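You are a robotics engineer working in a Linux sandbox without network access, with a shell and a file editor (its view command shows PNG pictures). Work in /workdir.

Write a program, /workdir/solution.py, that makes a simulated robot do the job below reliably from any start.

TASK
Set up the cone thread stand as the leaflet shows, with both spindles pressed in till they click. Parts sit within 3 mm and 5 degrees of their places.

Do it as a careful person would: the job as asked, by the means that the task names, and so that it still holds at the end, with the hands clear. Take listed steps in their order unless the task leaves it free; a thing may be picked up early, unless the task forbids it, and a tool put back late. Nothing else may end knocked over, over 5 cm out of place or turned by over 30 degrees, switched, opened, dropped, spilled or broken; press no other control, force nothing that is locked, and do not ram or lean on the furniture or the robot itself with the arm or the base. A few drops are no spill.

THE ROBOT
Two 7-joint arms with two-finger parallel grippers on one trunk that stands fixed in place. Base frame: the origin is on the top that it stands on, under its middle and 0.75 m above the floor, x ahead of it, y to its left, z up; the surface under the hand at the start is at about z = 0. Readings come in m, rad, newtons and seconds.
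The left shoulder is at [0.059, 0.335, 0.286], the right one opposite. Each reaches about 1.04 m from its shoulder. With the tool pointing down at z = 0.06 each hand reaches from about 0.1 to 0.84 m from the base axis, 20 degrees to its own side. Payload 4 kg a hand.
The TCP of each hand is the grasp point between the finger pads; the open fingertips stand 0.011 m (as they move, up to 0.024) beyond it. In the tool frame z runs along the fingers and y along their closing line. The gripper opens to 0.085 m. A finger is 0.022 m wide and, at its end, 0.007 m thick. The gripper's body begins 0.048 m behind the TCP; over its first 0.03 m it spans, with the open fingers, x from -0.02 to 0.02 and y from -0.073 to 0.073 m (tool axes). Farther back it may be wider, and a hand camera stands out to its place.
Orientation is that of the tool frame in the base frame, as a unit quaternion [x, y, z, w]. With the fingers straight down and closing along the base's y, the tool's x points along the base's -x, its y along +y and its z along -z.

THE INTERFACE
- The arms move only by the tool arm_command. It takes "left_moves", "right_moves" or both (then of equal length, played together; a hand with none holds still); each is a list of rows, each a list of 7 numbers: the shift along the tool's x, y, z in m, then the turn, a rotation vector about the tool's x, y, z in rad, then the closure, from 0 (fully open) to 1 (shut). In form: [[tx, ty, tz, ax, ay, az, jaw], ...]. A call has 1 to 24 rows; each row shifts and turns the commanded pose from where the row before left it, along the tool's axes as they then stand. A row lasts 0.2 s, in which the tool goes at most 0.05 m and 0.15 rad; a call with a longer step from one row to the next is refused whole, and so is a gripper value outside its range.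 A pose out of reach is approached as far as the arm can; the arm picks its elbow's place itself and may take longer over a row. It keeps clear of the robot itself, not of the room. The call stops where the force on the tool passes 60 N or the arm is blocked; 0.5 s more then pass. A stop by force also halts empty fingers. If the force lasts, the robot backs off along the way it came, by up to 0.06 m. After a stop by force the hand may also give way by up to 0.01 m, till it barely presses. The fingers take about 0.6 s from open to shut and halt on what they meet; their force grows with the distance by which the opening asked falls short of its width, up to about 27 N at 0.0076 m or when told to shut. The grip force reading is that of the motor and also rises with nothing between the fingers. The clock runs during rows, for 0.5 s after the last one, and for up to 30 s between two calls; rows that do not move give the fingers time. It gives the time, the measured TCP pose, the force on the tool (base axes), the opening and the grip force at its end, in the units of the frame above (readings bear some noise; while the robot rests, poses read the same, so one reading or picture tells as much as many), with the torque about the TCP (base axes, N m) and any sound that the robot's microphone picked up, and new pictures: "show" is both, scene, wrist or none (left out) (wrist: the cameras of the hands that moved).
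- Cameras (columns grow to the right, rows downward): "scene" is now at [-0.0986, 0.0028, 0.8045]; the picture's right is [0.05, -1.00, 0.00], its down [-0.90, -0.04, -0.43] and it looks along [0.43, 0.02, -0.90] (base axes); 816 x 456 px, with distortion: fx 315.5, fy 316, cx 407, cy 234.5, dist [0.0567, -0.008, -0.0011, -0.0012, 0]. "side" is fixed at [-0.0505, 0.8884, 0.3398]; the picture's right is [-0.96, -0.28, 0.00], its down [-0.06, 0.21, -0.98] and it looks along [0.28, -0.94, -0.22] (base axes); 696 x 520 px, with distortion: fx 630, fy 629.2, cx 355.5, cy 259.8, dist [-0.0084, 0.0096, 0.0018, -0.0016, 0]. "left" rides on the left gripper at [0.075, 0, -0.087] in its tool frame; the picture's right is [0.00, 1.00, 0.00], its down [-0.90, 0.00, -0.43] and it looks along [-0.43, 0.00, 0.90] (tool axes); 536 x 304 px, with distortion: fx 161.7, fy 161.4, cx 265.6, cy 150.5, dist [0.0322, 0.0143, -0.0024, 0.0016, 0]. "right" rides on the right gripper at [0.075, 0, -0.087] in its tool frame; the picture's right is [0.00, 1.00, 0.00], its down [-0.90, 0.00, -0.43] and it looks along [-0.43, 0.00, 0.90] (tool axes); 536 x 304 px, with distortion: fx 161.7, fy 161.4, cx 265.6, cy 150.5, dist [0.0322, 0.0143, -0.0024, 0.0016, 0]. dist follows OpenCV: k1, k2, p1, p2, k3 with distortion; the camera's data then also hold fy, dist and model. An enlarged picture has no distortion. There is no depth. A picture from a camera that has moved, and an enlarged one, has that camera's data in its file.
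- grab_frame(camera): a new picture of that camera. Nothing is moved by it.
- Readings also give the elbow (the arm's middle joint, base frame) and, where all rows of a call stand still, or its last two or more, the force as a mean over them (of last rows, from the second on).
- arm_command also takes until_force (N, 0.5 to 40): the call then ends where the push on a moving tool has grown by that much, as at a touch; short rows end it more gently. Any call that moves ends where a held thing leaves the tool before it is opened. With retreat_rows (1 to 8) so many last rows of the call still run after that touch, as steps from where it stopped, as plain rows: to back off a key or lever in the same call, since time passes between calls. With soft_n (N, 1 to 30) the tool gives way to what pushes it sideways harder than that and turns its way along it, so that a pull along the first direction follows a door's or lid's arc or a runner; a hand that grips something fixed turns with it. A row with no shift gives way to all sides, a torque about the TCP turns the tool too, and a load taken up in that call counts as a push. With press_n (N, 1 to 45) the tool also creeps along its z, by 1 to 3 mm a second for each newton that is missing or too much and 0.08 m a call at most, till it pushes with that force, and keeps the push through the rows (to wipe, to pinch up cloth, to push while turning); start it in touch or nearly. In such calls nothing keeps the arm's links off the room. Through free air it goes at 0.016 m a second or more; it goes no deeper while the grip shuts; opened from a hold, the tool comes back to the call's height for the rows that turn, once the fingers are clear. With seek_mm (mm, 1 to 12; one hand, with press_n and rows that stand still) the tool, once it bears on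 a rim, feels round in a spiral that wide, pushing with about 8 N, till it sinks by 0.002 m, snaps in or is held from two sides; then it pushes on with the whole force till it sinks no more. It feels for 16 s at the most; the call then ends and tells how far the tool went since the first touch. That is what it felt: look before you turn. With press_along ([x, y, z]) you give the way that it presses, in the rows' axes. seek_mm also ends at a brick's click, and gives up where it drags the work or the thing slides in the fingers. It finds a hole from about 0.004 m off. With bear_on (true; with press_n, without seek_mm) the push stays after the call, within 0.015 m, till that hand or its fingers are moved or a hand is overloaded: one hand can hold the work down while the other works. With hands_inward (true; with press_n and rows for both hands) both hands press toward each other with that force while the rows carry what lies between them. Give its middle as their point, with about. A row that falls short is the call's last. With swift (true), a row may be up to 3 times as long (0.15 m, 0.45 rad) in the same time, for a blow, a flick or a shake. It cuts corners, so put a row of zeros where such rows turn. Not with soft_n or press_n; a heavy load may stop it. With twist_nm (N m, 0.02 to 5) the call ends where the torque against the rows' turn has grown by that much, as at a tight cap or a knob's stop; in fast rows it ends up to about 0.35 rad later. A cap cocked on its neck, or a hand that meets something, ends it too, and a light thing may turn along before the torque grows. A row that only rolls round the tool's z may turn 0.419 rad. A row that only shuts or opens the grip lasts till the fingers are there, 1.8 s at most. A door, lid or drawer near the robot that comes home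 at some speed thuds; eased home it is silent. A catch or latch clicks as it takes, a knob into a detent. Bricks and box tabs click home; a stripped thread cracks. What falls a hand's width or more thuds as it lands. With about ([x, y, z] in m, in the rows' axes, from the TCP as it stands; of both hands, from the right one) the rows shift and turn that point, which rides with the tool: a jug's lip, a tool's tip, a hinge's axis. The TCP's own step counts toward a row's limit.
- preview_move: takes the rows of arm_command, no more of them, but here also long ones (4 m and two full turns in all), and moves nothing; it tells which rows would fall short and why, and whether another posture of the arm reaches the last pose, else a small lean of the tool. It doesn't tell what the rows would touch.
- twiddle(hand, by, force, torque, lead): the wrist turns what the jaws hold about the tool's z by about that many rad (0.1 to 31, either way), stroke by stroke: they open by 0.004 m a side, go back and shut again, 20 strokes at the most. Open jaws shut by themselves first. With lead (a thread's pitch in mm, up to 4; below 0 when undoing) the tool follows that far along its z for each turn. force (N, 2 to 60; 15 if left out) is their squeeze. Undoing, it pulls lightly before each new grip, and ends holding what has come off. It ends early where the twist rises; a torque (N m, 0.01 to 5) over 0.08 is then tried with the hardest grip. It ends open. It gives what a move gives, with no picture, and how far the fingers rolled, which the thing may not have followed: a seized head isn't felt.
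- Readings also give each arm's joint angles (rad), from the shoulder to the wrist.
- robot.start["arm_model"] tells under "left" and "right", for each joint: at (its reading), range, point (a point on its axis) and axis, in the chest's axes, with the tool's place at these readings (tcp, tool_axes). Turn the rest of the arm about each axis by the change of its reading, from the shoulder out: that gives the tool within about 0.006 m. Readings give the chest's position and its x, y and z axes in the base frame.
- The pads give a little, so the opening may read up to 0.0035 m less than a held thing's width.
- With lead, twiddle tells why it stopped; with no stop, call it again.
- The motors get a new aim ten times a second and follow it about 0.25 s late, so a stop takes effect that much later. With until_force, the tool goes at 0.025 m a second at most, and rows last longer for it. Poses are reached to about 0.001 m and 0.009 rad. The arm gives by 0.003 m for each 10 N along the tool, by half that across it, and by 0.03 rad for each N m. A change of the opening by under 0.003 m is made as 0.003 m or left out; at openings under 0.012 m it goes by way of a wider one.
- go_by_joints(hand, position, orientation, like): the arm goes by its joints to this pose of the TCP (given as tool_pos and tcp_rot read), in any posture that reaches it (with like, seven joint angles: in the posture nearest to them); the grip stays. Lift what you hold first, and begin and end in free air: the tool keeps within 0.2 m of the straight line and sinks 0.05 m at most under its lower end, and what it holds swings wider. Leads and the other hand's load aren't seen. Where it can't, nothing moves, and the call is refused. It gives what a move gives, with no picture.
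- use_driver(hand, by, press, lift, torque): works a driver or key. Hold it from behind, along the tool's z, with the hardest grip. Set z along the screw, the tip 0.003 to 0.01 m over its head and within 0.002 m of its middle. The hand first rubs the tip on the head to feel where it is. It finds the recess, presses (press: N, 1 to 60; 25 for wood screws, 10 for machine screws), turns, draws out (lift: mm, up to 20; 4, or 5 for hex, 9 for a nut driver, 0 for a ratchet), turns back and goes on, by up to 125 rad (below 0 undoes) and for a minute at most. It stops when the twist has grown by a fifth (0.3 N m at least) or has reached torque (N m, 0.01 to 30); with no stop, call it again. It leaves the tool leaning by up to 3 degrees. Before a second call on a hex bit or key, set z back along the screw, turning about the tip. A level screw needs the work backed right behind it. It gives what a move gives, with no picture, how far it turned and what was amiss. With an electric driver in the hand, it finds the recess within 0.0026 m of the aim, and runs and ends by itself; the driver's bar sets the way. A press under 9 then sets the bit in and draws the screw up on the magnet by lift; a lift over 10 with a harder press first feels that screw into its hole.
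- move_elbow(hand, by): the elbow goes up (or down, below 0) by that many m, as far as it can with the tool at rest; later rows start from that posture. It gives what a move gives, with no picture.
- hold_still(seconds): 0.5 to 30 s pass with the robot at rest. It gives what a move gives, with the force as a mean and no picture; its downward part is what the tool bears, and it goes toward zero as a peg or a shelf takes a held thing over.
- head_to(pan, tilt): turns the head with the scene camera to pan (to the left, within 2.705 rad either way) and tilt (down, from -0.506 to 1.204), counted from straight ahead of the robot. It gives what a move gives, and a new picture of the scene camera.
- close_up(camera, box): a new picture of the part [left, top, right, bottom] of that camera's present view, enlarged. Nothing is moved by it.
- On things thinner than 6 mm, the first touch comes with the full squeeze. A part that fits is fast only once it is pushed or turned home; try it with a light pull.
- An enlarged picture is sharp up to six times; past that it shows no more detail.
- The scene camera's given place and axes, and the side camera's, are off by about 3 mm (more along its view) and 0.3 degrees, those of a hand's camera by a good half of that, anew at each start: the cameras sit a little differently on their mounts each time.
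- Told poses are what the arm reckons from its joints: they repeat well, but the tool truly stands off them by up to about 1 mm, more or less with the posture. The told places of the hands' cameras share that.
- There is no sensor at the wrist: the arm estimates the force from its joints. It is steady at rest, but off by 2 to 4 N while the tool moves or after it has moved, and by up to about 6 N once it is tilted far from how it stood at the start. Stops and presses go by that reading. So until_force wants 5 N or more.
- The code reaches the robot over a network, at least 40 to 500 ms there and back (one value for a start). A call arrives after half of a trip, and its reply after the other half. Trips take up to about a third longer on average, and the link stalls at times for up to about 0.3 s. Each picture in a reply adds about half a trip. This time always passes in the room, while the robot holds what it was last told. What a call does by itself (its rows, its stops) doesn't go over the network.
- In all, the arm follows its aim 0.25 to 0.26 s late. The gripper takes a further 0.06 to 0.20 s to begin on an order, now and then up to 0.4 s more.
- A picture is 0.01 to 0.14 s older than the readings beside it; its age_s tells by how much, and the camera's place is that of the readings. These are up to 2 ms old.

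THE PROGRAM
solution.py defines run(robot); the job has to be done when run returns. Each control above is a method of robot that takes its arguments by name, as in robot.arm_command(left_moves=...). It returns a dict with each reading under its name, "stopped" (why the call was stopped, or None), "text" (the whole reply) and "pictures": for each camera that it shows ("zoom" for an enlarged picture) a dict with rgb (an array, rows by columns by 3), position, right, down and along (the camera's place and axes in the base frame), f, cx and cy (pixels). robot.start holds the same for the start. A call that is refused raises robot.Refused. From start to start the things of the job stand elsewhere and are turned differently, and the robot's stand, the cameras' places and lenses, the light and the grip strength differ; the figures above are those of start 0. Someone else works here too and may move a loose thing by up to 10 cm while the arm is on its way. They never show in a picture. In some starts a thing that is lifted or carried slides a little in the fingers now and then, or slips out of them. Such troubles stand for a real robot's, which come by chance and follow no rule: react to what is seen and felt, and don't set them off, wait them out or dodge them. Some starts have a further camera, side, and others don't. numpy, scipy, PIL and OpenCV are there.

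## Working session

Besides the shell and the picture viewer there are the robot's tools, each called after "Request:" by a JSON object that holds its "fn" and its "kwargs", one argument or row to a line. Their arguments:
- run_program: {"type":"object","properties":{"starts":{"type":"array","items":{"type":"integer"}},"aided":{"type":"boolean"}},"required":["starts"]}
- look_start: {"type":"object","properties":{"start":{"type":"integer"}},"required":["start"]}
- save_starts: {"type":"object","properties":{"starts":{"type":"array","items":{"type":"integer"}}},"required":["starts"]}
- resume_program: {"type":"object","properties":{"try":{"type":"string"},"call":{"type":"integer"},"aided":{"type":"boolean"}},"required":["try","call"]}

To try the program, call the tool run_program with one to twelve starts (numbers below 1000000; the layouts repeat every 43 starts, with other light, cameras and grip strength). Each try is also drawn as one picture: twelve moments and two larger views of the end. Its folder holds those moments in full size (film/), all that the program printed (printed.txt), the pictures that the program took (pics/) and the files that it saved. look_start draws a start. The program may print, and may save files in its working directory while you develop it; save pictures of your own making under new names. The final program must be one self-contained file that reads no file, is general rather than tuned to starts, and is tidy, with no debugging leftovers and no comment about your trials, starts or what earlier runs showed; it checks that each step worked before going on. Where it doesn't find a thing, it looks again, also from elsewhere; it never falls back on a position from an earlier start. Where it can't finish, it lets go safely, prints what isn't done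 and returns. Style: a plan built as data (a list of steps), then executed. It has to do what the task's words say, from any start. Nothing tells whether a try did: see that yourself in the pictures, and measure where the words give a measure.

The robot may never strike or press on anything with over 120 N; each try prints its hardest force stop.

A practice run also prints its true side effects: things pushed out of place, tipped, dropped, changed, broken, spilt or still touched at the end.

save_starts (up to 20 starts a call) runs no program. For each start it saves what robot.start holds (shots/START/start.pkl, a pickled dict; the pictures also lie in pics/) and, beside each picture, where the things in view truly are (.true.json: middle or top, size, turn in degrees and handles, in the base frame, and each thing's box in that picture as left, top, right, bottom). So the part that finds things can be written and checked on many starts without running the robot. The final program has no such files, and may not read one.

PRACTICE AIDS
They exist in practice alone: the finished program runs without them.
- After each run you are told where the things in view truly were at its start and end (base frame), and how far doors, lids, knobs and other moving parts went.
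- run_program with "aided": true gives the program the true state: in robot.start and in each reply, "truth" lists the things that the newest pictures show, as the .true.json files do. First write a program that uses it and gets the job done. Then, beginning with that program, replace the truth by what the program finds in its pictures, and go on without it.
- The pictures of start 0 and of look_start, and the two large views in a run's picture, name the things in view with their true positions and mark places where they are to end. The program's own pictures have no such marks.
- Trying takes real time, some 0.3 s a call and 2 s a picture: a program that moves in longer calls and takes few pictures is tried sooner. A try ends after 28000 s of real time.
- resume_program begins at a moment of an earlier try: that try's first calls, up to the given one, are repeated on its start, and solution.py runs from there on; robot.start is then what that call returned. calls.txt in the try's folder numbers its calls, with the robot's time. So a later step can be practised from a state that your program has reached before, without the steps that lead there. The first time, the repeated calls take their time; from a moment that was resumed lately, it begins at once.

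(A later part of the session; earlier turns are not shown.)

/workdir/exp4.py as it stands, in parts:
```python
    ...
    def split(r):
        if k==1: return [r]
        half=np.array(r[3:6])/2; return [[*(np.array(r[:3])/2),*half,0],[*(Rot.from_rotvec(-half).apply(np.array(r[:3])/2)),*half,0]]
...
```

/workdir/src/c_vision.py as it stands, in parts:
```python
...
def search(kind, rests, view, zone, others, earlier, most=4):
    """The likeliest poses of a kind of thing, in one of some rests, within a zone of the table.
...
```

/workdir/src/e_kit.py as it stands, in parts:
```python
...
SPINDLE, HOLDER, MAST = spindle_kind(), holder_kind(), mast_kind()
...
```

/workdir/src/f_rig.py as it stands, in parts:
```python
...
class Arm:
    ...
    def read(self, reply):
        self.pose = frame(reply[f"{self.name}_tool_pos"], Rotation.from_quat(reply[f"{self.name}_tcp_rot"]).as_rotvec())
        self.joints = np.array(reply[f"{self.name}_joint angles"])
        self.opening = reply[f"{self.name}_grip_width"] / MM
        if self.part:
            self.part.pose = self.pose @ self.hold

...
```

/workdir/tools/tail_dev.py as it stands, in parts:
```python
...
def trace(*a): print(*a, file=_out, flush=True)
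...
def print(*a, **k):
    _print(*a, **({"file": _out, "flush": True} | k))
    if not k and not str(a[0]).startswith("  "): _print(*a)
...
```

```bash
cd /workdir && cat src/f_rig.py src/g_bench.py
```

```text
# ---------------------------------------------------------------- the robot

RELEASE = 20                # mm by which the fingers open to let go
TOUCH = 7                   # N


class Trouble(Exception):
    """Something went otherwise than planned; the step can be tried anew."""


class Bump(Trouble):
    """An arm ran into something that it didn't know to be there."""


class Arm:
    """One arm: its newest readings, and the part that it holds (`hold` is that part's pose in the tool's axes)."""

    def __init__(self, name, start):
        chest = frame(start["chest position"], Rotation.from_matrix(np.transpose(start["chest axes"])).as_rotvec())
        self.name = name
        self.chain = Chain(start["arm_model"][name], chest)
        self.side = np.sign(self.chain.shoulder[1])
        self.column = rod(self.chain.shoulder * [1, 1, 0], self.chain.shoulder, 57)
        self.asked = WIDE_OPEN
        self.part = self.grasp = self.hold = self.gripped = None
        self.read(start)

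    def read(self, reply):
        self.pose = frame(reply[f"{self.name}_tool_pos"], Rotation.from_quat(reply[f"{self.name}_tcp_rot"]).as_rotvec())
        self.joints = np.array(reply[f"{self.name}_joint angles"])
        self.opening = reply[f"{self.name}_grip_width"] / MM
        if self.part:
            self.part.pose = self.pose @ self.hold

    def body(self, joints=None):
        """The arm's solids from the table to the fingers; the wrist, which bears the camera, comes last."""
        points, _, tool = (each[0] for each in self.chain.forward(self.joints if joints is None else joints))
        tool = self.pose if joints is None else tool
        return [self.column, rod(points[1], points[3], 56), rod(points[3], points[5], 50),
                Thing(fingers(round(self.opening)), tool), Thing(WRIST, tool)]


class Camera:
    """A camera's lens, where it is said to sit, and by how much that has been found to be off (`mend`)."""

    def __init__(self, name, picture, arm=None):
        self.name, self.arm = name, arm
        self.lens = np.array([[picture["f"], 0, picture["cx"]], [0, picture.get("fy", picture["f"]), picture["cy"]],
                              [0, 0, 1]], float)
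        self.dist = np.array(picture.get("dist", np.zeros(5)), float)
        self.size = np.array(picture["rgb"].shape[1::-1])
        self.mount = (inverse(arm.pose) if arm else frame()) @ self.told(picture)
        self.mend = frame()
        self.doubt = 2 * MM if arm else 6 * MM

    @staticmethod
    def told(picture):
        axes = np.transpose([picture["right"], picture["down"], picture["along"]])
        return frame(picture["position"], Rotation.from_matrix(axes).as_rotvec())

    @property
    def pose(self):
        return (self.arm.pose if self.arm else frame()) @ self.mount @ self.mend

    def box(self, points):
        """The part of the picture to enlarge so as to show these points, or None where they are out of it."""
        local = carry(inverse(self.pose), points)
        local = local[local[:, 2] > 0.02]
        if not len(local):
            return None
        flat = np.clip(local / local[:, 2:], -2, 2)
        pixels = cv2.projectPoints(flat, np.zeros(3), np.zeros(3), self.lens, self.dist)[0][:, 0]
        low, high = np.clip([pixels.min(0), pixels.max(0)], 0, self.size)
        if (high - low).min() < 4:
            return None
        span = self.size * max(((high - low) / self.size).max(), 1 / 6)
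        low = np.clip((low + high - span) / 2, 0, self.size - span)
        return [int(round(edge)) for edge in (*low, *(low + span))]


class Rig:
    """The robot's controls, in terms of poses."""

    def __init__(self, robot):
        self.robot = robot
        self.arms = [Arm(name, robot.start) for name in HANDS]
        pictures = robot.start["pictures"]
        self.scene = Camera("scene", pictures["scene"])
        self.cameras = {arm: Camera(arm.name, pictures[arm.name], arm) for arm in self.arms}
        self.head = [HEAD_FOOT, rod(0.08 * UP, self.scene.pose[:3, 3] * [1, 0, 0.85] - [0.04, 0, 0], 26)]
        self.clicked = False

    def other(self, arm):
        return self.arms[1 - self.arms.index(arm)]

    def call(self, control, **arguments):
        try:
            reply = getattr(self.robot, control)(**arguments)
        except self.robot.Refused as refusal:
            raise Trouble(f"{control} was refused: {refusal}") from refusal
        if "left_tool_pos" in reply:
            for arm in self.arms:
                arm.read(reply)
        self.clicked |= bool(re.search(r"heard:.*(snap|click)", reply["text"]))
        return reply

    def turn_head(self, pan, tilt):
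        self.scene.mount = Camera.told(self.call("head_to", pan=pan, tilt=tilt)["pictures"]["scene"])

    def look(self, camera, points, margin=0.0):
        """An enlarged view of some points and a margin round them, or None if the camera doesn't face them."""
        box = camera.box((np.asarray(points)[:, None] + margin * np.vstack([np.eye(3), -np.eye(3)])).reshape(-1, 3))
        if box is None:
            return None
        picture = self.call("close_up", camera=camera.name, box=box)["pictures"]["zoom"]
        view = View(camera, picture, Camera.told(picture) @ camera.mend, camera.doubt)
        solids = [solid for arm in self.arms for solid in arm.body()[:-1 if arm is camera.arm else None]]
        view.screen = view.screened(hulls_of([HEAD_FOOT, *solids]))
        return view

    def calibrate(self, arm):
        """Find how a hand's camera sits, from where it sees the open fingers."""
        camera = self.cameras[arm]
        view = self.look(camera, carry(arm.pose, OPEN_PADS.edges[OPEN_PADS.edges[:, 0, 2] > -0.015, 0]), 5 * MM)
        view.screen[:], view.doubt = np.inf, 0
        match = fit(OPEN_PADS, arm.pose, [view], Play((2, 2, 2), (0.1, 0.1, 0.1), arm.pose))
        if match.quality > 0.45:
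            camera.mend = camera.mend @ inverse(view.pose) @ arm.pose @ inverse(match.pose) @ view.pose
            camera.doubt = MM

    @staticmethod
    def rows(arm, poses):
        return [[*(inverse(a) @ b)[:3, 3].tolist(), *turn_between(a, b).tolist(), 1 - arm.asked / WIDE_OPEN]
                for a, b in zip([arm.pose, *poses], poses)]

    def reaches(self, arm, poses):
        """Whether the robot expects to get through a path without falling short."""
        picks = np.unique(np.linspace(0, len(poses) - 1, 24).round().astype(int))
        reply = self.call("preview_move", **{f"{arm.name}_moves": self.rows(arm, [poses[index] for index in picks])})
        return "every row is in reach" in reply["text"]

    def play(self, arm, poses, **options):
        """Take the tool through poses, a row each; tells whether a touch ended the move (with until_force)."""
        rows = self.rows(arm, poses)
        for first in range(0, len(rows), 24):
            reply = self.call("arm_command", **{f"{arm.name}_moves": rows[first:first + 24]}, **options)
            stopped = reply["stopped"] or ""
            if arm.part and ("left the tool" in stopped or arm.opening < arm.asked + 2):
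                part, arm.part = arm.part, None
                part.known = False
                self.set_fingers(arm, arm.gripped + RELEASE)
                raise Trouble(f"the {part.name} slipped out of the fingers")
            if stopped and options:
                return True
            if "force" in stopped:
                raise Bump(f"the {arm.name} arm ran into something")
            if stopped or "out of reach" in reply["text"]:
                raise Trouble(f"the {arm.name} arm fell short: {stopped or 'out of reach'}")
        return False

    def go(self, arm, target, stride=0.03, **options):
        return self.play(arm, line(arm.pose, target, stride), **options)

    def feel(self, arm, target, stride, force=TOUCH):
        """Go toward a target till something is touched; tells whether it was."""
        return self.go(arm, target, stride, until_force=force)

    def swing(self, arm, posture):
        """Take an arm straight to a posture by its joints, in a few stages."""
        stages = np.linspace(arm.joints, posture, 6)[1:]
        for joints, tool in zip(stages, arm.chain.forward(stages)[2]):
            self.call("go_by_joints", hand=arm.name, position=tool[:3, 3].tolist(), like=joints.tolist(),
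                      orientation=Rotation.from_matrix(tool[:3, :3]).as_quat().tolist())

    def seek(self, arm):
        """Feel round for the hole on whose rim the held part stands."""
        self.play(arm, [arm.pose] * 2, press_n=8, seek_mm=4, press_along=(-UP @ arm.pose[:3, :3]).tolist())

    def set_fingers(self, arm, opening):
        arm.asked = float(np.clip(opening, 0, WIDE_OPEN))
        self.play(arm, [arm.pose])


# ---------------------------------------------------------------- what is on the table

TABLE_ZONE = ((0.0, -0.72), (0.56, 0.62))       # the least and the greatest x and y
LEAFLET_ZONE = ((0.42, -0.45), (0.72, 0.45))
SURE = 0.56                 # the quality of a fit from which a thing counts as found
FAINT = 0.45                # and from which it counts as seen where it is expected


class Part(Thing):
    """A thing on the table. `homes` are the things, and the poses on them, where it is looked for first."""

    def __init__(self, name, kind, homes=()):
        super().__init__(kind.shape, frame())
        self.name, self.kind, self.homes = name, kind, homes
        self.seen = False       # ever
        self.known = False      # to be at its pose now
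        self.seat = None        # its pose on the base, once it sits there

    @property
    def racked(self):
        return self.kind in (SPINDLE, MAST) and lean_of(self.pose) < 0.2

    def middle(self, pose=None):
        return (self.pose if pose is None else pose) @ frame(MM * self.kind.centre * UP)

    def guises(self):
        """The part's pose, and all those that come to the same."""
        pose = self.pose
        if self.kind.round and lean_of(pose) > 5 * DEG:
            pose = pose @ spun(np.arctan2(-pose[2, 1], -pose[2, 0]))
        poses = self.kind.turned(pose)
        reversal = frame(2 * MM * self.kind.centre * UP) @ DOWN
        return np.concatenate([poses, poses @ reversal]) if self.kind.reversible else poses

    def corners(self, pose=None):
        return carry(self.pose if pose is None else pose, np.concatenate(self.shape.hulls))

    def play(self, pose, slack):
        """How far the part may be from a pose in which it was seen or is expected."""
        if not self.kind.grips:
            return Play((slack, slack, 0.5), (0.1, 0.1, 0.6 * slack), pose)
        tilt = (0.4 if self.kind in (SPINDLE, MAST) and lean_of(pose) < 0.2 else 1.5) * slack
        return Play((slack,) * 3, (tilt, tilt, 0 if self.kind.round else slack), self.middle(pose))


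class Bench:
    """Finds the things on the table and keeps track of them."""

    def __init__(self, rig):
        self.rig = rig
        self.earlier = []       # views of the table from before anything was moved
        self.leaflet, self.base = Part("leaflet", LEAFLET), Part("base", BASE)
        spindle_board, mast_board = Part("spindle board", SPINDLE_BOARD), Part("mast board", MAST_BOARD)
        rack = [(spindle_board, frame(MM * np.array([x, 55, 8]))) for x in (0, -50)]
        self.parts = [self.leaflet, self.base, spindle_board, mast_board,
                      Part("mast", MAST, [(mast_board, frame(MM * np.array([0, 60, 8])))]),
                      Part("spindle", SPINDLE, rack), Part("spindle", SPINDLE, rack),
                      Part("red cone", RED_CONE), Part("blue cone", BLUE_CONE),
                      Part("holder", HOLDER), Part("holder", HOLDER)]

    def known(self, *without):
        return [part for part in self.parts if part.known and part not in without]

    def zone(self, near, far, margin):
        """The zone between two values of x that is by a margin wider than the base and the boards stand."""
        sides = [part.pose[1, 3] for part in self.parts if part.seen and part.kind.deck]
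        return (near, min(sides) - margin), (far, max(sides) + margin)

    def screens(self, part, pose):
        """The solids that may hide some of a part: all those of other things, but for what it may rest on."""
        others = [other for other in self.known(part) if other.seat is None or self.base.known]
        return [hull for hull in hulls_of(others) if hull[:, 2].max() > part.middle(pose)[2, 3] + 0.015]

    def put(self, part, pose):
        """Take a part to be at this pose; what is seated on the base goes with it."""
        part.pose, part.known, part.seen = pose, True, True
        for other in self.parts:
            if part is self.base and other.seat is not None:
                other.pose = pose @ other.seat

    def cameras_for(self, point, count):
        """The cameras that have the clearest view of a point, the nearer the better."""
        def blur(camera):
            local = carry(inverse(camera.pose), point)
            sight = np.linspace(point, camera.pose[:3, 3], 40)[2:-6]
            solids = [solid for arm in self.rig.arms for solid in arm.body()]
            hidden = min(solid.distance(sight).min() for solid in solids) < 0
            outside = (np.abs(local[:2]) * np.diag(camera.lens)[:2] > 0.48 * camera.size * local[2]).any()
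            return np.linalg.norm(local) / camera.lens[0, 0] + hidden + 2 * outside
        cameras = sorted([self.rig.scene, *self.rig.cameras.values()], key=blur)
        return [camera for camera in cameras[:count] if camera is cameras[0] or blur(camera) < 2]

    def cameras_with(self, arm, point, count):
        """A hand's own camera, and as many more as asked of those with a clear view of a point."""
        own = self.rig.cameras[arm]
        return [own] + [camera for camera in self.cameras_for(point, count + 1) if camera is not own][:count]

    def inspect(self, part, pose, cameras, slack):
        """Fit a part, near a pose, to new close views."""
        views = [self.rig.look(camera, part.corners(pose), 0.02) for camera in cameras]
        views = [view for view in views if view]
        return fit(part.shape, pose, views, part.play(pose, slack), self.screens(part, pose)), views

    def follow(self, part, cameras, slack):
        """Look whether a part is still where it was, and refine its pose."""
        match, _ = self.inspect(part, part.pose, cameras, slack)
        if match.shown.sum() < GLIMPSE:
            return
        if match.quality < FAINT:
            part.known = False
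            raise Trouble(f"the {part.name} is not where it was")
        self.put(part, match.pose)

    def look_down(self, zones):
        """Views of zones of the table, each given as a camera, a middle (x, y) and half a width."""
        views = [self.rig.look(camera, [[x + half, y, 0], [x - half, y, 0], [x, y + half, 0], [x, y - half, 0]])
                 for camera, (x, y), half in zones]
        return [view for view in views if view]

    def overview(self):
        """Views of the whole table from the head, and of what lies under each hand."""
        zones = [(self.rig.scene, (0.27, y), 0.29) for y in (-0.38, 0.22)]
        zones += [(camera, arm.pose[:2, 3] * [0.8, 1], 0.24) for arm, camera in self.rig.cameras.items()]
        views = self.look_down(zones)
        self.earlier = self.earlier or views
        return views

    def around(self, point):
        return self.look_down([(camera, point[:2], 0.16) for camera in self.cameras_for(point, 2)])

    def guesses(self, part, views):
        """Poses at which a part may be, the likeliest first; those in a home come before all others."""
        yield from (thing.pose @ place for thing, place in part.homes if thing.known)
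        ranked = []
        zone = LEAFLET_ZONE if part is self.leaflet else self.zone(0, 0.56, 0.33) if part.seen else TABLE_ZONE
        masks = [other for other in self.known(part) if other.kind.grips and (other.seat is None or self.base.known)
                 or other is self.leaflet]
        in_rack = part.homes and not part.seen
        rests = [rest for rest in part.kind.rests if not in_rack or lean_of(rest) < 0.2]
        for view in views:
            for pose, score in search(part.kind, rests, view, zone, masks, self.earlier if part.seen else []):
                match = fit(part.shape, pose, [view], part.play(pose, 4), self.screens(part, pose))
                ranked.append((self.merit(part, match, [view]) + score, match.pose, view))
        tried = []
        for merit, pose, view in sorted(ranked, key=lambda guess: -guess[0]):
            if merit > 0.75 and len(tried) < 4 and all(not self.alike(part, pose, other) for other in tried):
                tried.append(pose)
                yield from self.on_top(part, pose, view)
                yield pose

    def on_top(self, part, pose, view):
        """Where else a part seen at a pose may be: nearer to the camera, on top of the base or a board."""
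        middle = part.middle(pose)[:3, 3]
        sight = (view.pose[:3, 3] - middle) / (view.pose[2, 3] - middle[2])
        for thing in self.known(part) if part.kind.grips else []:
            raised = shifted(pose, (thing.kind.deck - 4) * MM * sight)
            if thing.kind.deck and thing.distance(part.middle(raised)[:3, 3] * [1, 1, 0] + 4 * MM * UP) < 5 * MM:
                yield raised

    def merit(self, part, match, views):
        """How well a match looks like the part. A lying rod must end where it should, unlike the edge of a board."""
        if part.kind.badge:
            return match.likeness + 0.25 * (badge_share(part.kind, match.pose, views) - 0.5)
        if part.kind is not SPINDLE or lean_of(match.pose) < 0.2:
            return match.likeness
        beyond = [match.pose @ frame(side * 2 * MM * part.kind.centre * UP) for side in (-1, 1)]
        runs_on = max(fit(part.shape, pose, views, Play((0.3,) * 3, (0.2,) * 3, pose)).likeness for pose in beyond)
        return match.likeness - max(runs_on - 0.4, 0)

    @staticmethod
    def alike(part, a, b):
        distance, angle = apart(part.middle(a), part.middle(b))
        return distance < 0.012 and (a[:3, 2] @ b[:3, 2] > 0.97 if part.kind.round else angle < 0.2)

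    def taken(self, part, pose):
        """Whether another thing of its sort is already known to be there."""
        return any(bool(other.kind.grips) == bool(part.kind.grips) and (other.seat is None or other.kind is part.kind)
                   and apart(part.middle(pose), other.middle())[0] < (0.015 if part.kind.grips else 0.08)
                   for other in self.known(part))

    def spot(self, part, views):
        """Search views for a part and check each guess from close by; tells whether it was found."""
        best, found = SURE, None
        for pose in self.guesses(part, views):
            if self.taken(part, pose):
                continue
            cameras = [self.rig.scene] if part is self.leaflet else self.cameras_for(part.middle(pose)[:3, 3], 2)
            match, close = self.inspect(part, pose, cameras, 4)
            merit = self.merit(part, match, close)
            if merit > best and not self.taken(part, match.pose):
                best, found = merit, (match, close)
            if found and (best > SURE + 0.08 or part.kind in (SPINDLE, MAST) and lean_of(found[0].pose) < 0.2):
                break
        if found:
            self.put(part, self.right_way_round(part.kind, *found))
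        if found and part is self.base:
            self.register(self.rig.look(self.rig.scene, part.corners(), 0.02))
        return bool(found)

    @staticmethod
    def right_way_round(kind, match, views):
        """A match's pose, turned end for end if the thing's badge is on the other side."""
        if not kind.badge:
            return match.pose
        return max(match.pose, match.pose @ spun(np.pi), key=lambda pose: badge_share(kind, pose, views))

    def register(self, view):
        """Shift a view so that the base lies in it just where it is taken to be; tells whether that worked."""
        slack = 2.5 + view.doubt / MM
        pose, view.doubt = self.base.pose, 0
        match = fit(BASE.shape, pose, [view], Play((slack,) * 3, (0.3, 0.3, 0.8), pose), self.screens(self.base, pose))
        if match.quality < SURE:
            return False
        mended = pose @ inverse(match.pose) @ view.pose
        if view.camera is self.rig.scene:
            view.camera.mend, view.camera.doubt = inverse(view.camera.mount) @ mended, 2 * MM
        view.pose, view.doubt = mended, 0.15 * MM + np.linalg.norm(match.spread[:2]) / 2
        return True

    def gauge(self, part, arm, play):
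        """Measure a part on or just over the base, against the base, from all sides that show it."""
        corners = part.corners()
        foot = np.array([*part.pose[:2, 3], 0.02])
        window = np.vstack([corners * [1, 1, 0] + np.minimum(corners[:, 2:], 0.15) * UP,
                            foot + 0.04 * np.column_stack([np.cos(circle(8)), np.sin(circle(8)), np.zeros(8)])])
        views = [self.rig.look(camera, window, 0.005) for camera in self.cameras_with(arm, part.pose[:3, 3], 2)]
        views = [view for view in views if view and self.register(view)]
        if not views:
            self.base.known = False
            raise Trouble("the base is not where it was")
        matches = []
        for scale in (1, 3):
            wider = Play(scale * np.array(play.shift), scale * np.array(play.turn), play.pivot)
            matches.append(fit(part.shape, part.pose, views, wider, self.screens(part, part.pose)))
            if matches[-1].quality > SURE:
                break
        return max(matches, key=lambda match: match.quality - 0.05 * (match is not matches[0]))
```

View /tmp/o.png

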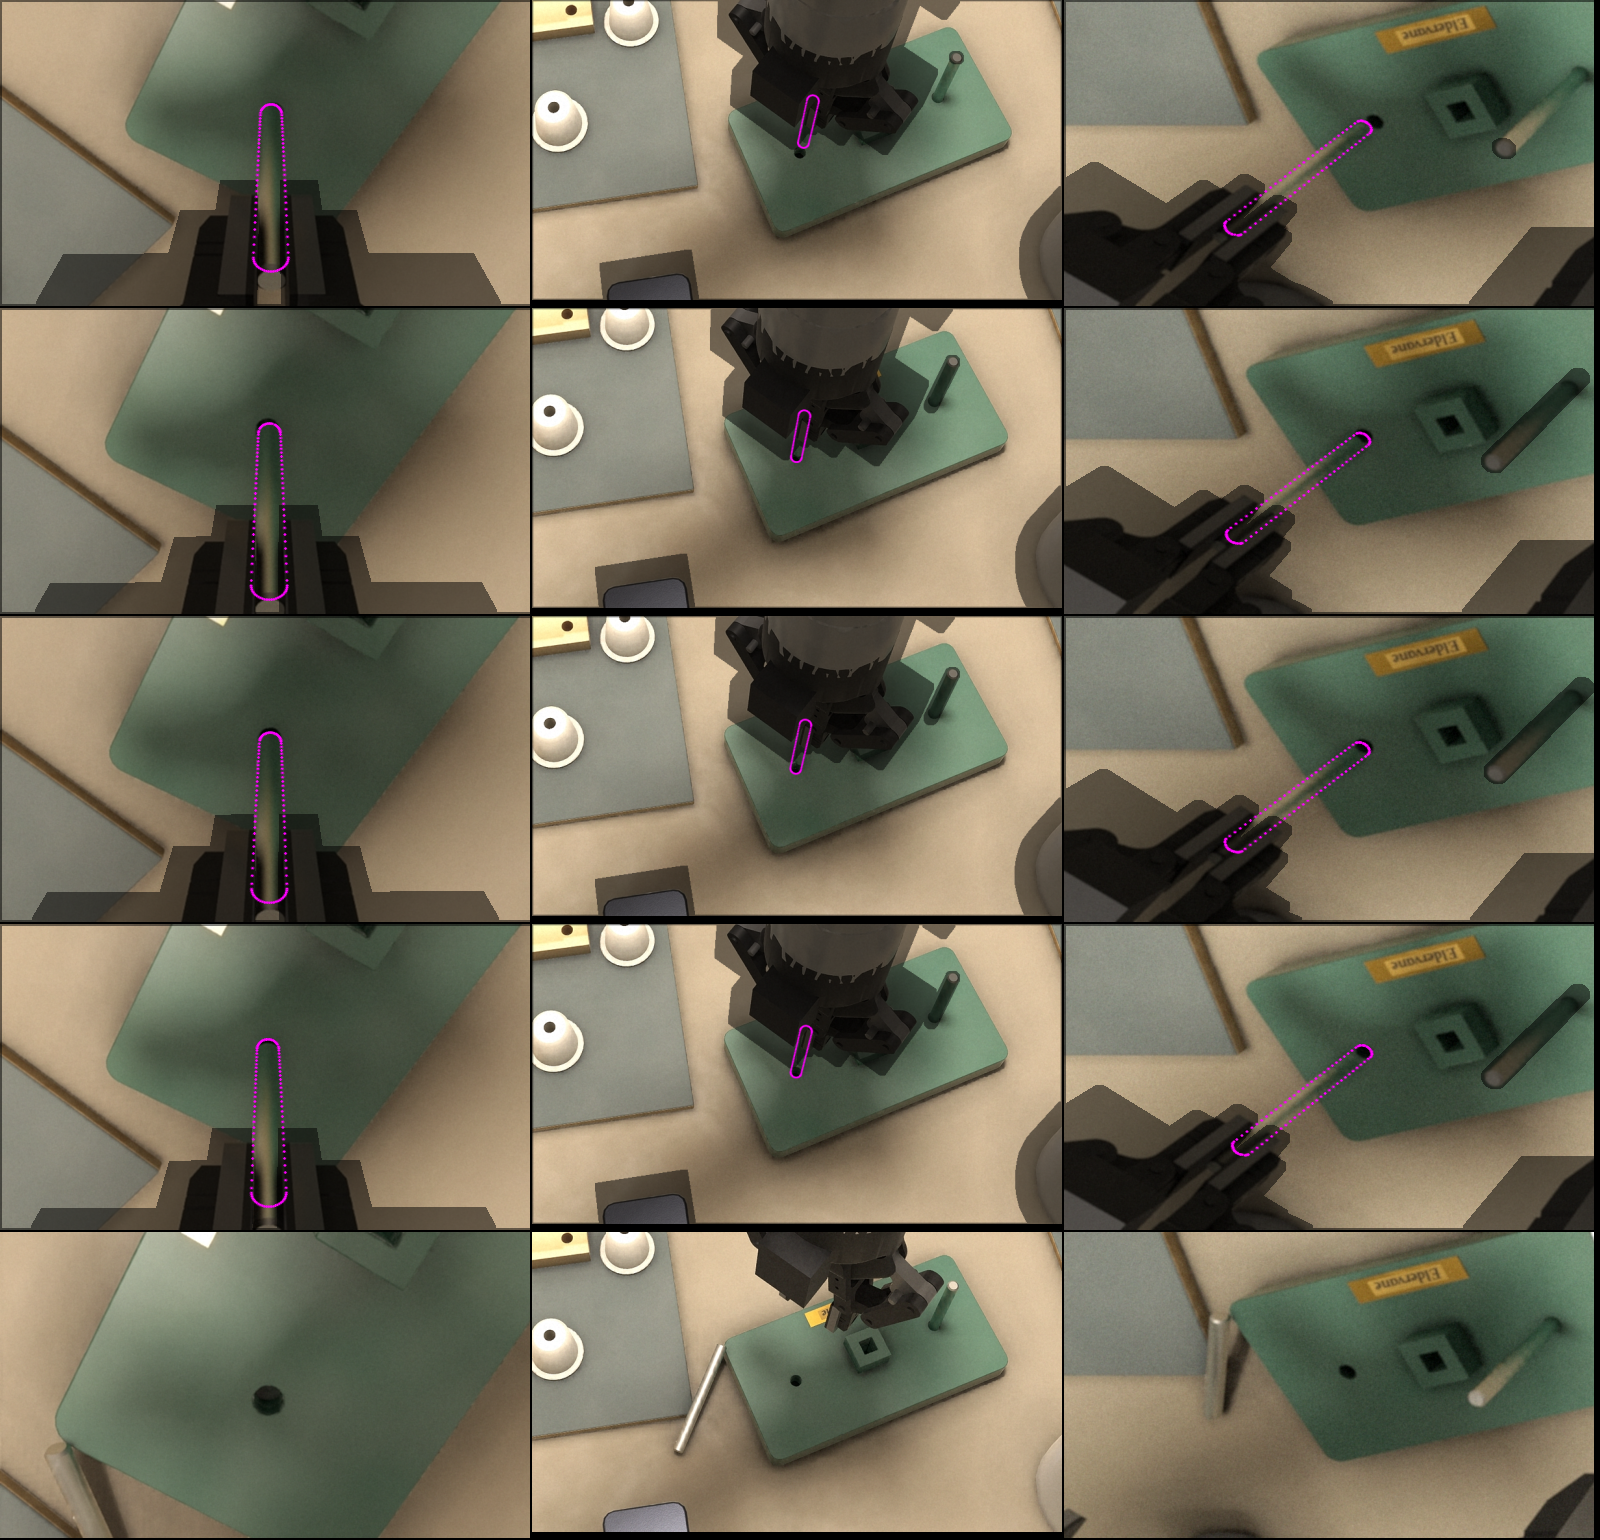

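```bash
cd /workdir && cat > /tmp/slide.py <<'E'
import glob,re,numpy as np
for f in sorted(glob.glob('runs/0[12]*/trace.txt')):
    L=open(f).read().split('\n')
    g=None;dz=[]
    for i,l in enumerate(L):
        m=re.match(r'\s*grasp (\w+) (\S+( cone)?) tilt (\S+)(.*)',l)
        if m:
            name=m.group(2);tilt=m.group(4);pinch='pinch' in m.group(5);dz=[]
            z=None
            for k in L[i+1:i+3]:
                mm=re.search(r'\[\s*(\S+),\s*(\S+),\s*(\S+)\]',k)
                if mm: z=float(mm.group(3));break
            g=(name,tilt,pinch,z)
        m=re.search(r'gauge SPINDLE.*moved \[\s*(\S+)\s+(\S+)\s+(\S+)\s*\]',l)
        if m and 'align' in L[i+1]: dz.append(float(m.group(3).rstrip(']')))
        if g and g[0]=='spindle' and 'snap' in l and l.startswith('#') and not g[2] and g[3] and g[3]>0.06:
            mm=re.search(r'\[\s*(\S+),\s*(\S+),\s*(\S+)\]',l)
            F=re.search(r'F \[\s*(\S+),\s*(\S+),\s*(\S+)\]',l)
            print(f.split('/')[1],g[1],'dz true %.1f'%(1000*(float(mm.group(3))-g[3])),'seen %.1f'%(-sum(dz)),dz,'F',F.group(3))
            g=None
E
python3 /tmp/slide.py
```

```text
013_start17 0 dz true -0.9 seen -1.5 [1.6, -0.1] F 12.0
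013_start17 15 dz true 20.1 seen -0.4 [1.0, -0.6] F 34.3
013_start24 0 dz true 19.6 seen 5.1 [-4.5, -0.6] F 32.6
013_start24 15 dz true -1.0 seen -0.7 [1.0, -0.3] F -1.5
013_start27 0 dz true -1.0 seen -0.6 [0.2, 0.4] F 10.6
013_start27 0 dz true 19.9 seen 1.6 [-0.8, -0.8] F 26.1
013_start30 15 dz true 19.2 seen 1.4 [-1.1, -0.3] F 36.3
013_start30 15 dz true -1.0 seen -0.3 [0.1, 0.2] F -1.5
013_start32 0 dz true -1.0 seen 1.5 [-1.5, -0.0] F 12.3
013_start32 0 dz true 19.1 seen 1.8 [-1.5, -0.3] F 32.4
013_start35 15 dz true -0.9 seen 0.4 [-0.1, -0.3] F 17.1
013_start35 15 dz true -1.1 seen -0.3 [0.7, -0.4] F 14.4
013_start40 15 dz true -0.7 seen -0.3 [0.7, -0.4] F 0.6
013_start40 15 dz true -0.7 seen 0.4 [-0.1, -0.3] F -0.7
013_start42 15 dz true -0.7 seen 0.7 [0.1, -0.8] F 0.7
013_start42 15 dz true -1.0 seen 0.1 [0.5, -0.6] F 13.8
013_start7 29 dz true -0.6 seen -0.9 [1.3, -0.4] F -1.3
013_start7 15 dz true -0.7 seen 0.6 [0.2, -0.8] F 17.2
013_start8 15 dz true -1.1 seen -0.6 [0.8, -0.2] F 13.1
013_start8 15 dz true -0.8 seen 0.5 [-0.5, -0.0] F -1.3
015_start0 29 dz true -0.7 seen -0.7 [0.7, -0.0] F 13.4
015_start0 15 dz true -0.8 seen 2.0 [-1.8, -0.2] F -0.8
015_start17 0 dz true -1.1 seen 0.4 [0.2, -0.6] F 10.7
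015_start17 15 dz true 19.2 seen 0.4 [-0.5, 0.1] F 33.4
015_start24 15 dz true -0.3 seen -0.7 [0.8, -0.1] F 11.1
015_start24 15 dz true 3.5 seen 3.6 [-3.3, -0.3] F -2.3
015_start27 29 dz true -0.9 seen -2.4 [2.0, 0.4] F -1.8
015_start27 15 dz true -1.2 seen 1.1 [-0.8, -0.3] F 15.3
015_start35 15 dz true -1.1 seen 0.2 [0.4, -0.6] F 12.9
015_start35 15 dz true 20.9 seen 0.5 [-0.6, 0.1] F 3.6
015_start42 15 dz true -0.9 seen 0.1 [0.4, -0.5] F 15.5
015_start42 15 dz true -1.1 seen 0.9 [-0.7, -0.2] F -0.4
015_start5 15 dz true 0.1 seen 1.2 [-1.2, -0.0] F -5.5
015_start8 15 dz true -0.7 seen -2.3 [2.4, -0.1] F 11.6
015_start8 15 dz true -0.8 seen -0.2 [0.6, -0.4] F 14.9
017_start10 15 dz true 11.5 seen 11.4 [-0.2, -4.4, -2.4, -4.4] F 38.5
017_start10 15 dz true -0.8 seen 0.5 [-0.4, -0.1] F 0.4
017_start13 15 dz true -0.6 seen 0.1 [-0.1, 0.0] F 17.0
017_start22 15 dz true -0.6 seen -0.5 [-0.4, 0.9] F -2.1
017_start26 15 dz true -0.9 seen 1.4 [-1.1, -0.3] F 10.9
017_start3 15 dz true -0.7 seen -1.9 [1.5, 0.4] F -0.5
017_start5 15 dz true 0.2 seen 0.9 [-1.0, 0.1] F 11.6
018_start11 29 dz true -1.1 seen -0.4 [0.7, -0.3] F 20.9
018_start14 15 dz true -0.8 seen 0.4 [0.2, -0.6] F -0.6
018_start22 15 dz true -2.4 seen -0.2 [0.2, 0.0] F -0.7
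018_start26 15 dz true 5.5 seen 0.0 [1.4, 1.9, -3.9, 0.6] F 12.7
018_start3 15 dz true -0.7 seen -2.1 [1.9, 0.2] F 0.8
018_start4 15 dz true -1.0 seen 1.1 [-1.3, 0.2] F 14.2
019_start47 15 dz true 0.0 seen 0.7 [-0.9, 0.2] F 11.9
019_start47 15 dz true -1.0 seen 0.2 [0.1, -0.3] F 15.5
019_start49 15 dz true -0.7 seen -0.6 [0.5, 0.1] F 13.4
019_start52 15 dz true 5.3 seen 2.0 [-1.9, 0.3, -0.2, 0.7, -0.9] F -2.9
019_start52 15 dz true -0.8 seen 0.6 [-0.5, -0.1] F -0.7
019_start53 15 dz true -0.7 seen 1.1 [-0.8, -0.3] F -1.3
019_start53 15 dz true -0.9 seen 0.2 [0.1, -0.3] F 14.3
019_start55 29 dz true -1.2 seen -0.6 [0.2, 0.4] F 16.8
019_start56 15 dz true -1.1 seen -0.5 [1.0, -0.5] F 15.2
019_start56 15 dz true -1.0 seen -1.1 [1.2, -0.1] F 14.6
019_start57 15 dz true -1.0 seen -0.7 [0.9, -0.2] F -2.0
019_start57 15 dz true -0.9 seen 4.0 [-3.4, -0.6] F -1.2
019_start58 0 dz true -1.1 seen 0.8 [-0.5, -0.3] F -0.5
019_start58 29 dz true -1.7 seen 0.2 [0.2, -0.4] F 14.8
020_start54 29 dz true -1.2 seen -0.4 [0.1, 0.3] F 17.0
020_start59 29 dz true 1.4 seen 1.9 [-1.8, -0.1] F 19.0
020_start59 29 dz true -1.0 seen -1.1 [0.8, 0.3] F -4.0
020_start61 15 dz true -0.9 seen 1.3 [-0.9, -0.4] F -1.1
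020_start61 15 dz true -0.4 seen 1.7 [-1.4, -0.3] F 12.9
020_start62 15 dz true -0.2 seen 1.7 [-1.5, -0.2] F 13.9
020_start62 15 dz true -0.9 seen -1.6 [1.1, 0.5] F 14.3
020_start63 29 dz true -0.9 seen -0.7 [0.9, -0.2] F -4.0
020_start63 29 dz true -0.9 seen 0.1 [1.1, -1.2] F -3.9
020_start64 29 dz true 0.7 seen 0.3 [-0.2, -0.1] F 15.6
020_start64 15 dz true -1.1 seen 0.1 [0.7, -0.8] F -0.8
020_start66 0 dz true 1.2 seen 1.1 [-0.7, -0.4] F 1.3
020_start66 0 dz true -0.8 seen 0.6 [-0.7, 0.1] F 15.1
020_start68 15 dz true -2.6 seen 0.4 [-0.2, -0.2] F 2.4
020_start68 15 dz true -1.0 seen 0.8 [-0.6, -0.2] F -1.1
020_start71 15 dz true 0.3 seen 1.3 [-0.8, -0.5] F -1.7
020_start71 15 dz true 7.3 seen 8.2 [1.5, 0.6, -2.5, -5.0, -2.9, 0.1] F 12.9
020_start72 15 dz true -0.9 seen 0.5 [-0.5, -0.0] F 16.5
020_start72 15 dz true -1.0 seen -1.2 [1.0, 0.2] F -1.3
025_start50 29 dz true -0.7 seen -1.6 [1.8, -0.2] F 18.2
025_start50 15 dz true -1.0 seen 1.9 [-1.5, -0.4] F 15.1
025_start54 29 dz true -1.0 seen -0.1 [-0.0, 0.1] F 16.3
025_start74 15 dz true -0.9 seen -0.1 [0.3, -0.2] F 16.4
025_start74 15 dz true -1.1 seen -0.1 [0.4, -0.3] F 14.1
025_start76 15 dz true -1.1 seen -0.5 [0.6, -0.1] F -1.8
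025_start76 15 dz true 0.4 seen 0.9 [-1.6, 0.7] F 0.5
025_start77 15 dz true -0.9 seen -0.2 [0.4, -0.2] F 14.4
025_start79 15 dz true -0.8 seen 1.2 [-1.1, -0.1] F 16.1
025_start79 29 dz true -0.8 seen 0.7 [-0.2, -0.5] F 17.7
025_start80 29 dz true -0.9 seen -3.0 [3.0, 0.0] F 19.2
025_start80 15 dz true -1.1 seen 0.2 [0.8, -1.0] F 14.0
025_start81 15 dz true -0.8 seen 0.7 [-0.3, -0.4] F 0.3
025_start81 15 dz true -0.8 seen 2.3 [-2.1, -0.2] F -1.4
025_start82 15 dz true -1.0 seen 1.2 [-1.2, 0.0] F 16.1
025_start82 15 dz true -1.1 seen 0.8 [-1.8, 1.0] F 16.4
025_start84 15 dz true -1.2 seen 0.2 [-0.5, 0.3] F 15.1
025_start84 15 dz true -1.3 seen 0.2 [0.1, -0.3] F 13.3
026_start54 29 dz true -1.1 seen -4.8 [4.9, -0.1] F 15.6
027_start54 29 dz true -0.9 seen 1.0 [-0.5, -0.5] F 14.9
028_start54 29 dz true -1.1 seen -0.4 [0.2, 0.2] F 15.8
028_start63 15 dz true -0.7 seen 1.5 [-0.7, -0.8] F -1.0
028_start63 29 dz true -1.1 seen -0.8 [-0.2, 1.0] F -3.4
028_start85 15 dz true -0.5 seen 0.4 [-0.2, -0.2] F 15.7
028_start85 15 dz true -0.9 seen 0.6 [-0.2, -0.4] F 1.2
028_start86 29 dz true -0.8 seen 0.9 [-0.4, -0.5] F 15.1
028_start86 15 dz true -0.9 seen 1.0 [-0.7, -0.3] F 14.8
028_start87 15 dz true -0.8 seen 0.2 [0.7, -0.9] F 11.1
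028_start87 15 dz true -1.0 seen -0.6 [1.0, -0.4] F 11.5
028_start88 15 dz true -1.2 seen 0.9 [-0.9, -0.0] F 15.6
028_start88 15 dz true -1.0 seen -1.3 [1.5, -0.2] F -2.5
```

```bash
cd /workdir && cat src/e_kit.py; grep -n "class Play" -A22 src/c_vision.py
```

```text
# ---------------------------------------------------------------- the kit and the robot's own body

HOLE = 58                   # mm from the middle of the base to each spindle
POISE = 7 * MM              # over the table, from where the fingertips feel for it
ACROSS = (0, np.pi / 2, 0)
DOWN = frame(turn=(np.pi, 0, 0))


def resting(lean, height, headings, centre):
    """Poses in which a thing's axis leans by so many degrees, with its point `centre` mm up the axis at this height."""
    rest = frame(MM * height * UP, (0, lean * DEG, 0)) @ frame(-MM * centre * UP)
    return [spun(heading) @ rest for heading in headings]


@dataclass(eq=False)
class Kind:
    """A sort of thing: how it looks, how it may rest, how it is taken and how it goes onto the stand."""
    shape: Shape
    rests: list
    centre: float = 0       # mm up its axis to its middle
    step: float = 4         # mm between the spots at which it is searched for
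    spins: tuple = (0,)     # the turns about its axis that leave it the same
    grips: tuple = ()
    mouth: float = 0        # mm over the table at which its foot meets what guides it to its seat
    stances: tuple = ()     # how it may be put down on the table, the best way first
    deck: float = 0         # mm over the table of a flat top on which other things may lie
    badge: tuple = ()       # the spans in x and y and the height, in mm, of a brass or wooden face on that top
    reversible: bool = False
    clicks: bool = False

    @property
    def round(self):
        return len(self.spins) > 2

    def rise(self, seat):
        """From how far over its seat it is lowered."""
        return MM * self.mouth + 0.035 - seat[2, 3]

    def turned(self, pose):
        """A pose, and all those about its axis that come to the same."""
        return pose @ np.array([spun(angle) for angle in self.spins])


@dataclass(frozen=True)
class Grip:
    """A way to hold a thing; lengths in mm, angles in degrees."""
    height: float           # up the thing's axis to the point between the pads
    bite: float             # from that point to the fingertips
    width: float
    tilts: tuple            # of the tool from the axis, about the closing line; over 0 toward the camera
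    spin: float = 0
    cost: float = 0
    pinch: bool = False     # a thin thing that lies flat is held by the pads' lowest corners; the bite is theirs

    @property
    def opening(self):
        return min(self.width + (16 if self.pinch else 30), WIDE_OPEN)

    @property
    def poise(self):
        """How far over its place the hand stops; a pinch feels its way down from there."""
        return POISE * self.pinch * UP

    def pose(self, tilt):
        """The tool's pose in the thing's axes."""
        aside, bite = 0, self.bite
        if self.pinch:
            aside, bite = np.sign(tilt) * (11 - bite * np.cos(tilt * DEG)), bite * abs(np.sin(tilt * DEG))
        return (frame(MM * self.height * UP, self.spin * DEG * UP) @ DOWN @ frame(turn=(0, -tilt * DEG, 0))
                @ frame(MM * np.array([aside, 0, bite - fingertip(self.width)])))


def fingertip(opening):
    """How far the fingertips stand beyond the TCP at this opening; in mm."""
    return np.sqrt(57.2 ** 2 - (opening / 2 - 4.9) ** 2) - 33


def both(*tilts):
    return tuple(sign * tilt for tilt in tilts for sign in (1, -1))


def base_kind():
    shape = Shape(tone=(-1, 1, 0)).body([(8.4, 0.6), (8.4, 20)], half=(89.6, 41.6))
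    shape.block((-13, 13), (-13, 13), (20, 34), toned=False).mark((0, 0, 34), half=(5.4, 5.4))
    shape.mark((HOLE, 0, 20), 4.2).mark((-HOLE, 0, 20), 4.2).mark((0, -40, 20.5), half=(30, 6.2))
    return Kind(shape, resting(0, 0, circle(60), 0), step=6, deck=20, badge=((-30, 30), (-46, -34), 20))


def board_kind(half_width, rack):
    shape = Shape(tone=(-0.6, 0, 0.2)).block((-half_width, half_width), (-95, 95), (0, 8))
    shape.block(*rack[:2], (8, rack[2]), toned=False)
    return Kind(shape, resting(0, 0, circle(60), 0), step=7, deck=8, badge=rack)


def leaflet_kind():
    shape = Shape(tone=(0.1, 0.2, 0.3)).body([(0, -4), (0, 0)], half=(210, 151), at=(0, -19, 133), turn=(1.04, 0, 0))
    return Kind(shape, resting(0, 0, np.arange(-130, -49, 2.5) * DEG, 0), centre=133, step=10)


def spindle_kind():
    shape = Shape().body([(3, 0), (4, 1), (4, 84), (3, 85)], sharp=())
    grips = (Grip(76, 12, 8, (0, *both(15, 30))), Grip(72, 10, 8, both(45, 60), cost=1),
             *(Grip(height, 3, 8, (40, *both(50, 60, 70, 80, 90)), cost=cost, pinch=True)
               for height, cost in ((68, 3), (55, 4), (42.5, 5), (78, 5))))
    rests = resting(90, 8, circle(48)[:24], 42.5) + resting(0, 4, [0], 0)
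    return Kind(shape, rests, 42.5, 3, circle(24), grips, mouth=20,
                stances=resting(90, 4, [0], 42.5), reversible=True, clicks=True)


def holder_kind():
    shape = Shape(tone=(0.1, 0.2, 0.3))
    shape.body([(22, 0), (22, 3.2), (17.5, 3.2), (14.6, 33.8), (12, 37)], sharp=(0, 2))
    shape.mark((0, 0, 37), 4.4).mark((0, 0, 0), 4.4, facing=-1)
    rests = resting(0, 22, [0], 18) + resting(17, 23, circle(8), 18) + resting(180, 22, [0], 18)
    rests += [rest for lean in (85, 103, 121) for rest in resting(lean, 21, circle(16), 18)]
    grips = (Grip(22, 13, 33, (0, *both(15, 30))), Grip(22, 8, 33, both(45, 60, 75, 90, 120, 135), cost=1))
    return Kind(shape, rests, 18, 3, circle(24), grips, mouth=92, stances=[frame(), *resting(103, 18, [0], 18)])


def cone_kind(tone):
    shape = Shape(tone).body([(22.2, 0), (21.3, 8)], sharp=(0,), toned=False)
    shape.body([(24, 8), (27, 11.5), (20.5, 71), (17.8, 75)], sharp=(0,))
    shape.body([(12.7, 75), (11.6, 85)], toned=False).mark((0, 0, 85), 9).mark((0, 0, 0), 20, facing=-1)
    rests = resting(0, 46, [0], 42) + resting(96, 25, circle(24), 42) + resting(70, 36, circle(24), 42)
    grips = (Grip(58, 16, 46, (0, *both(15, 30))), Grip(48, 12, 47, both(35, 45, 55, 65, 80, 95), cost=0.3),
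             Grip(38, 12, 49, both(110, 125, 140), cost=1))
    return Kind(shape, rests, 42, 4, circle(24), grips, mouth=92, stances=[frame(), *resting(96, 23, [0], 42)])


def mast_kind():
    shape = Shape().block((-4.9, 4.9), (-4.9, 4.9), (0, 225))
    shape.body([(2.5, -50), (2.5, 50)], at=(0, 0, 218.5), turn=ACROSS, sharp=())
    for x in (-HOLE, HOLE):
        shape.body([(8, 216), (8, 221)], at=(x, 0, 0), sharp=()).mark((x, 0, 221), 3.8)
    rests = [rest @ spun(np.pi / 2) for rest in resting(90, 9, circle(96), 130)]
    rests += resting(73, 42, circle(96), 130) + resting(0, 4, circle(32)[:16], 0)
    grips = (Grip(208, 16, 10, (15, 25)), Grip(208, 16, 10, (0, 35, -20), cost=1),
             Grip(150, 14, 10, both(45, 60, 75), 90, cost=2), Grip(150, 14, 10, both(60, 75, 90), cost=3),
             *(Grip(height, 5, 10, (35, 40, *both(45, 55, 65, 75, 90)), 90, cost, pinch=True)
               for height, cost in ((140, 4), (120, 5), (165, 6))))
    return Kind(shape, rests, 130, 4, (0, np.pi), grips, mouth=34, stances=rests[:1])


BASE, LEAFLET = base_kind(), leaflet_kind()
SPINDLE_BOARD = board_kind(80, ((-65, 15), (41, 69), 24))
MAST_BOARD = board_kind(90, ((-20, 20), (42, 78), 34))
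SPINDLE, HOLDER, MAST = spindle_kind(), holder_kind(), mast_kind()
RED_CONE, BLUE_CONE = cone_kind((0.8, -0.8, 0)), cone_kind((0, -0.4, 0.4))


@functools.cache
def fingers(opening):
    """The moving parts of a gripper at this opening (mm), in the tool's axes."""
    shape, tip, inner = Shape(), fingertip(opening), opening / 2
    for side in (-1, 1):
        shape.block((-11, 11), sorted(side * np.array([inner, inner + 7])), (tip - 37.5, tip))
        shape.block((-11, 11), sorted(side * np.array([inner + 6, inner + 15])), (tip - 46, tip - 13))
        shape.block((-19, 19), sorted(side * np.array([inner + 3, inner + 31])), (tip - 66, tip - 38))
    knuckles = 62 + 0.13 * opening
    return shape.block((-20, 20), (-knuckles, knuckles), (-95, -48))


def pads_shape():
    shape = Shape()
    for y in (-45.9, 45.9):
        shape.body([(4.6, -3.3), (4.6, 3.3)], half=(6.4, 18.4), at=(0, y, -12.5), turn=(np.pi / 2, 0, 0), sharp=())
    return shape


def wrist_shape():
    shape = Shape().body([(42, -310), (42, -85)]).block((40, 106), (-22, 22), (-121, -79))
    return shape.block((-62, -20), (-22, 22), (-124, -81)).block((30, 85), (-53, 53), (-172, -138))


@functools.cache
def rod_shape(length, radius):
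    return Shape().body([(0.6 * radius, -radius), (radius, -0.4 * radius), (radius, length + 0.4 * radius),
                         (0.6 * radius, length + radius)])


def rod(start, end, radius):
    """A round link between two points."""
    turn = Rotation.align_vectors([end - start], [UP])[0].as_rotvec()
    return Thing(rod_shape(round(np.linalg.norm(end - start) / MM, -1), radius), frame(start, turn))


OPEN_PADS, WRIST = pads_shape(), wrist_shape()
HEAD_FOOT = Thing(Shape().body([(52, 0), (52, 45)]).block((-100, 85), (-28, 28), (45, 105)), frame())
147:class Play:
148-    """How far a pose may be off: shifts (mm) and turns (degrees) along and about the axes of a pivot."""
149-    shift: tuple
150-    turn: tuple
151-    pivot: np.ndarray
152-
153-    @property
154-    def scale(self):
155-        return np.concatenate([MM * np.array(self.shift), DEG * np.array(self.turn)])
156-
157-    def moved(self, pose, amounts):
158-        return self.pivot @ frame(*(amounts * self.scale).reshape(2, 3)) @ inverse(self.pivot) @ pose
159-
160-
161-@dataclass
162-class Match:
163-    """A fitted pose and its spread. For each view: the share of the outline that it shows, how much of that lies
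164-    on edges, and how much on edges with the thing's own tone inside."""
165-    pose: np.ndarray
166-    spread: np.ndarray
167-    shown: np.ndarray
168-    agreed: np.ndarray
169-    toned: np.ndarray
```

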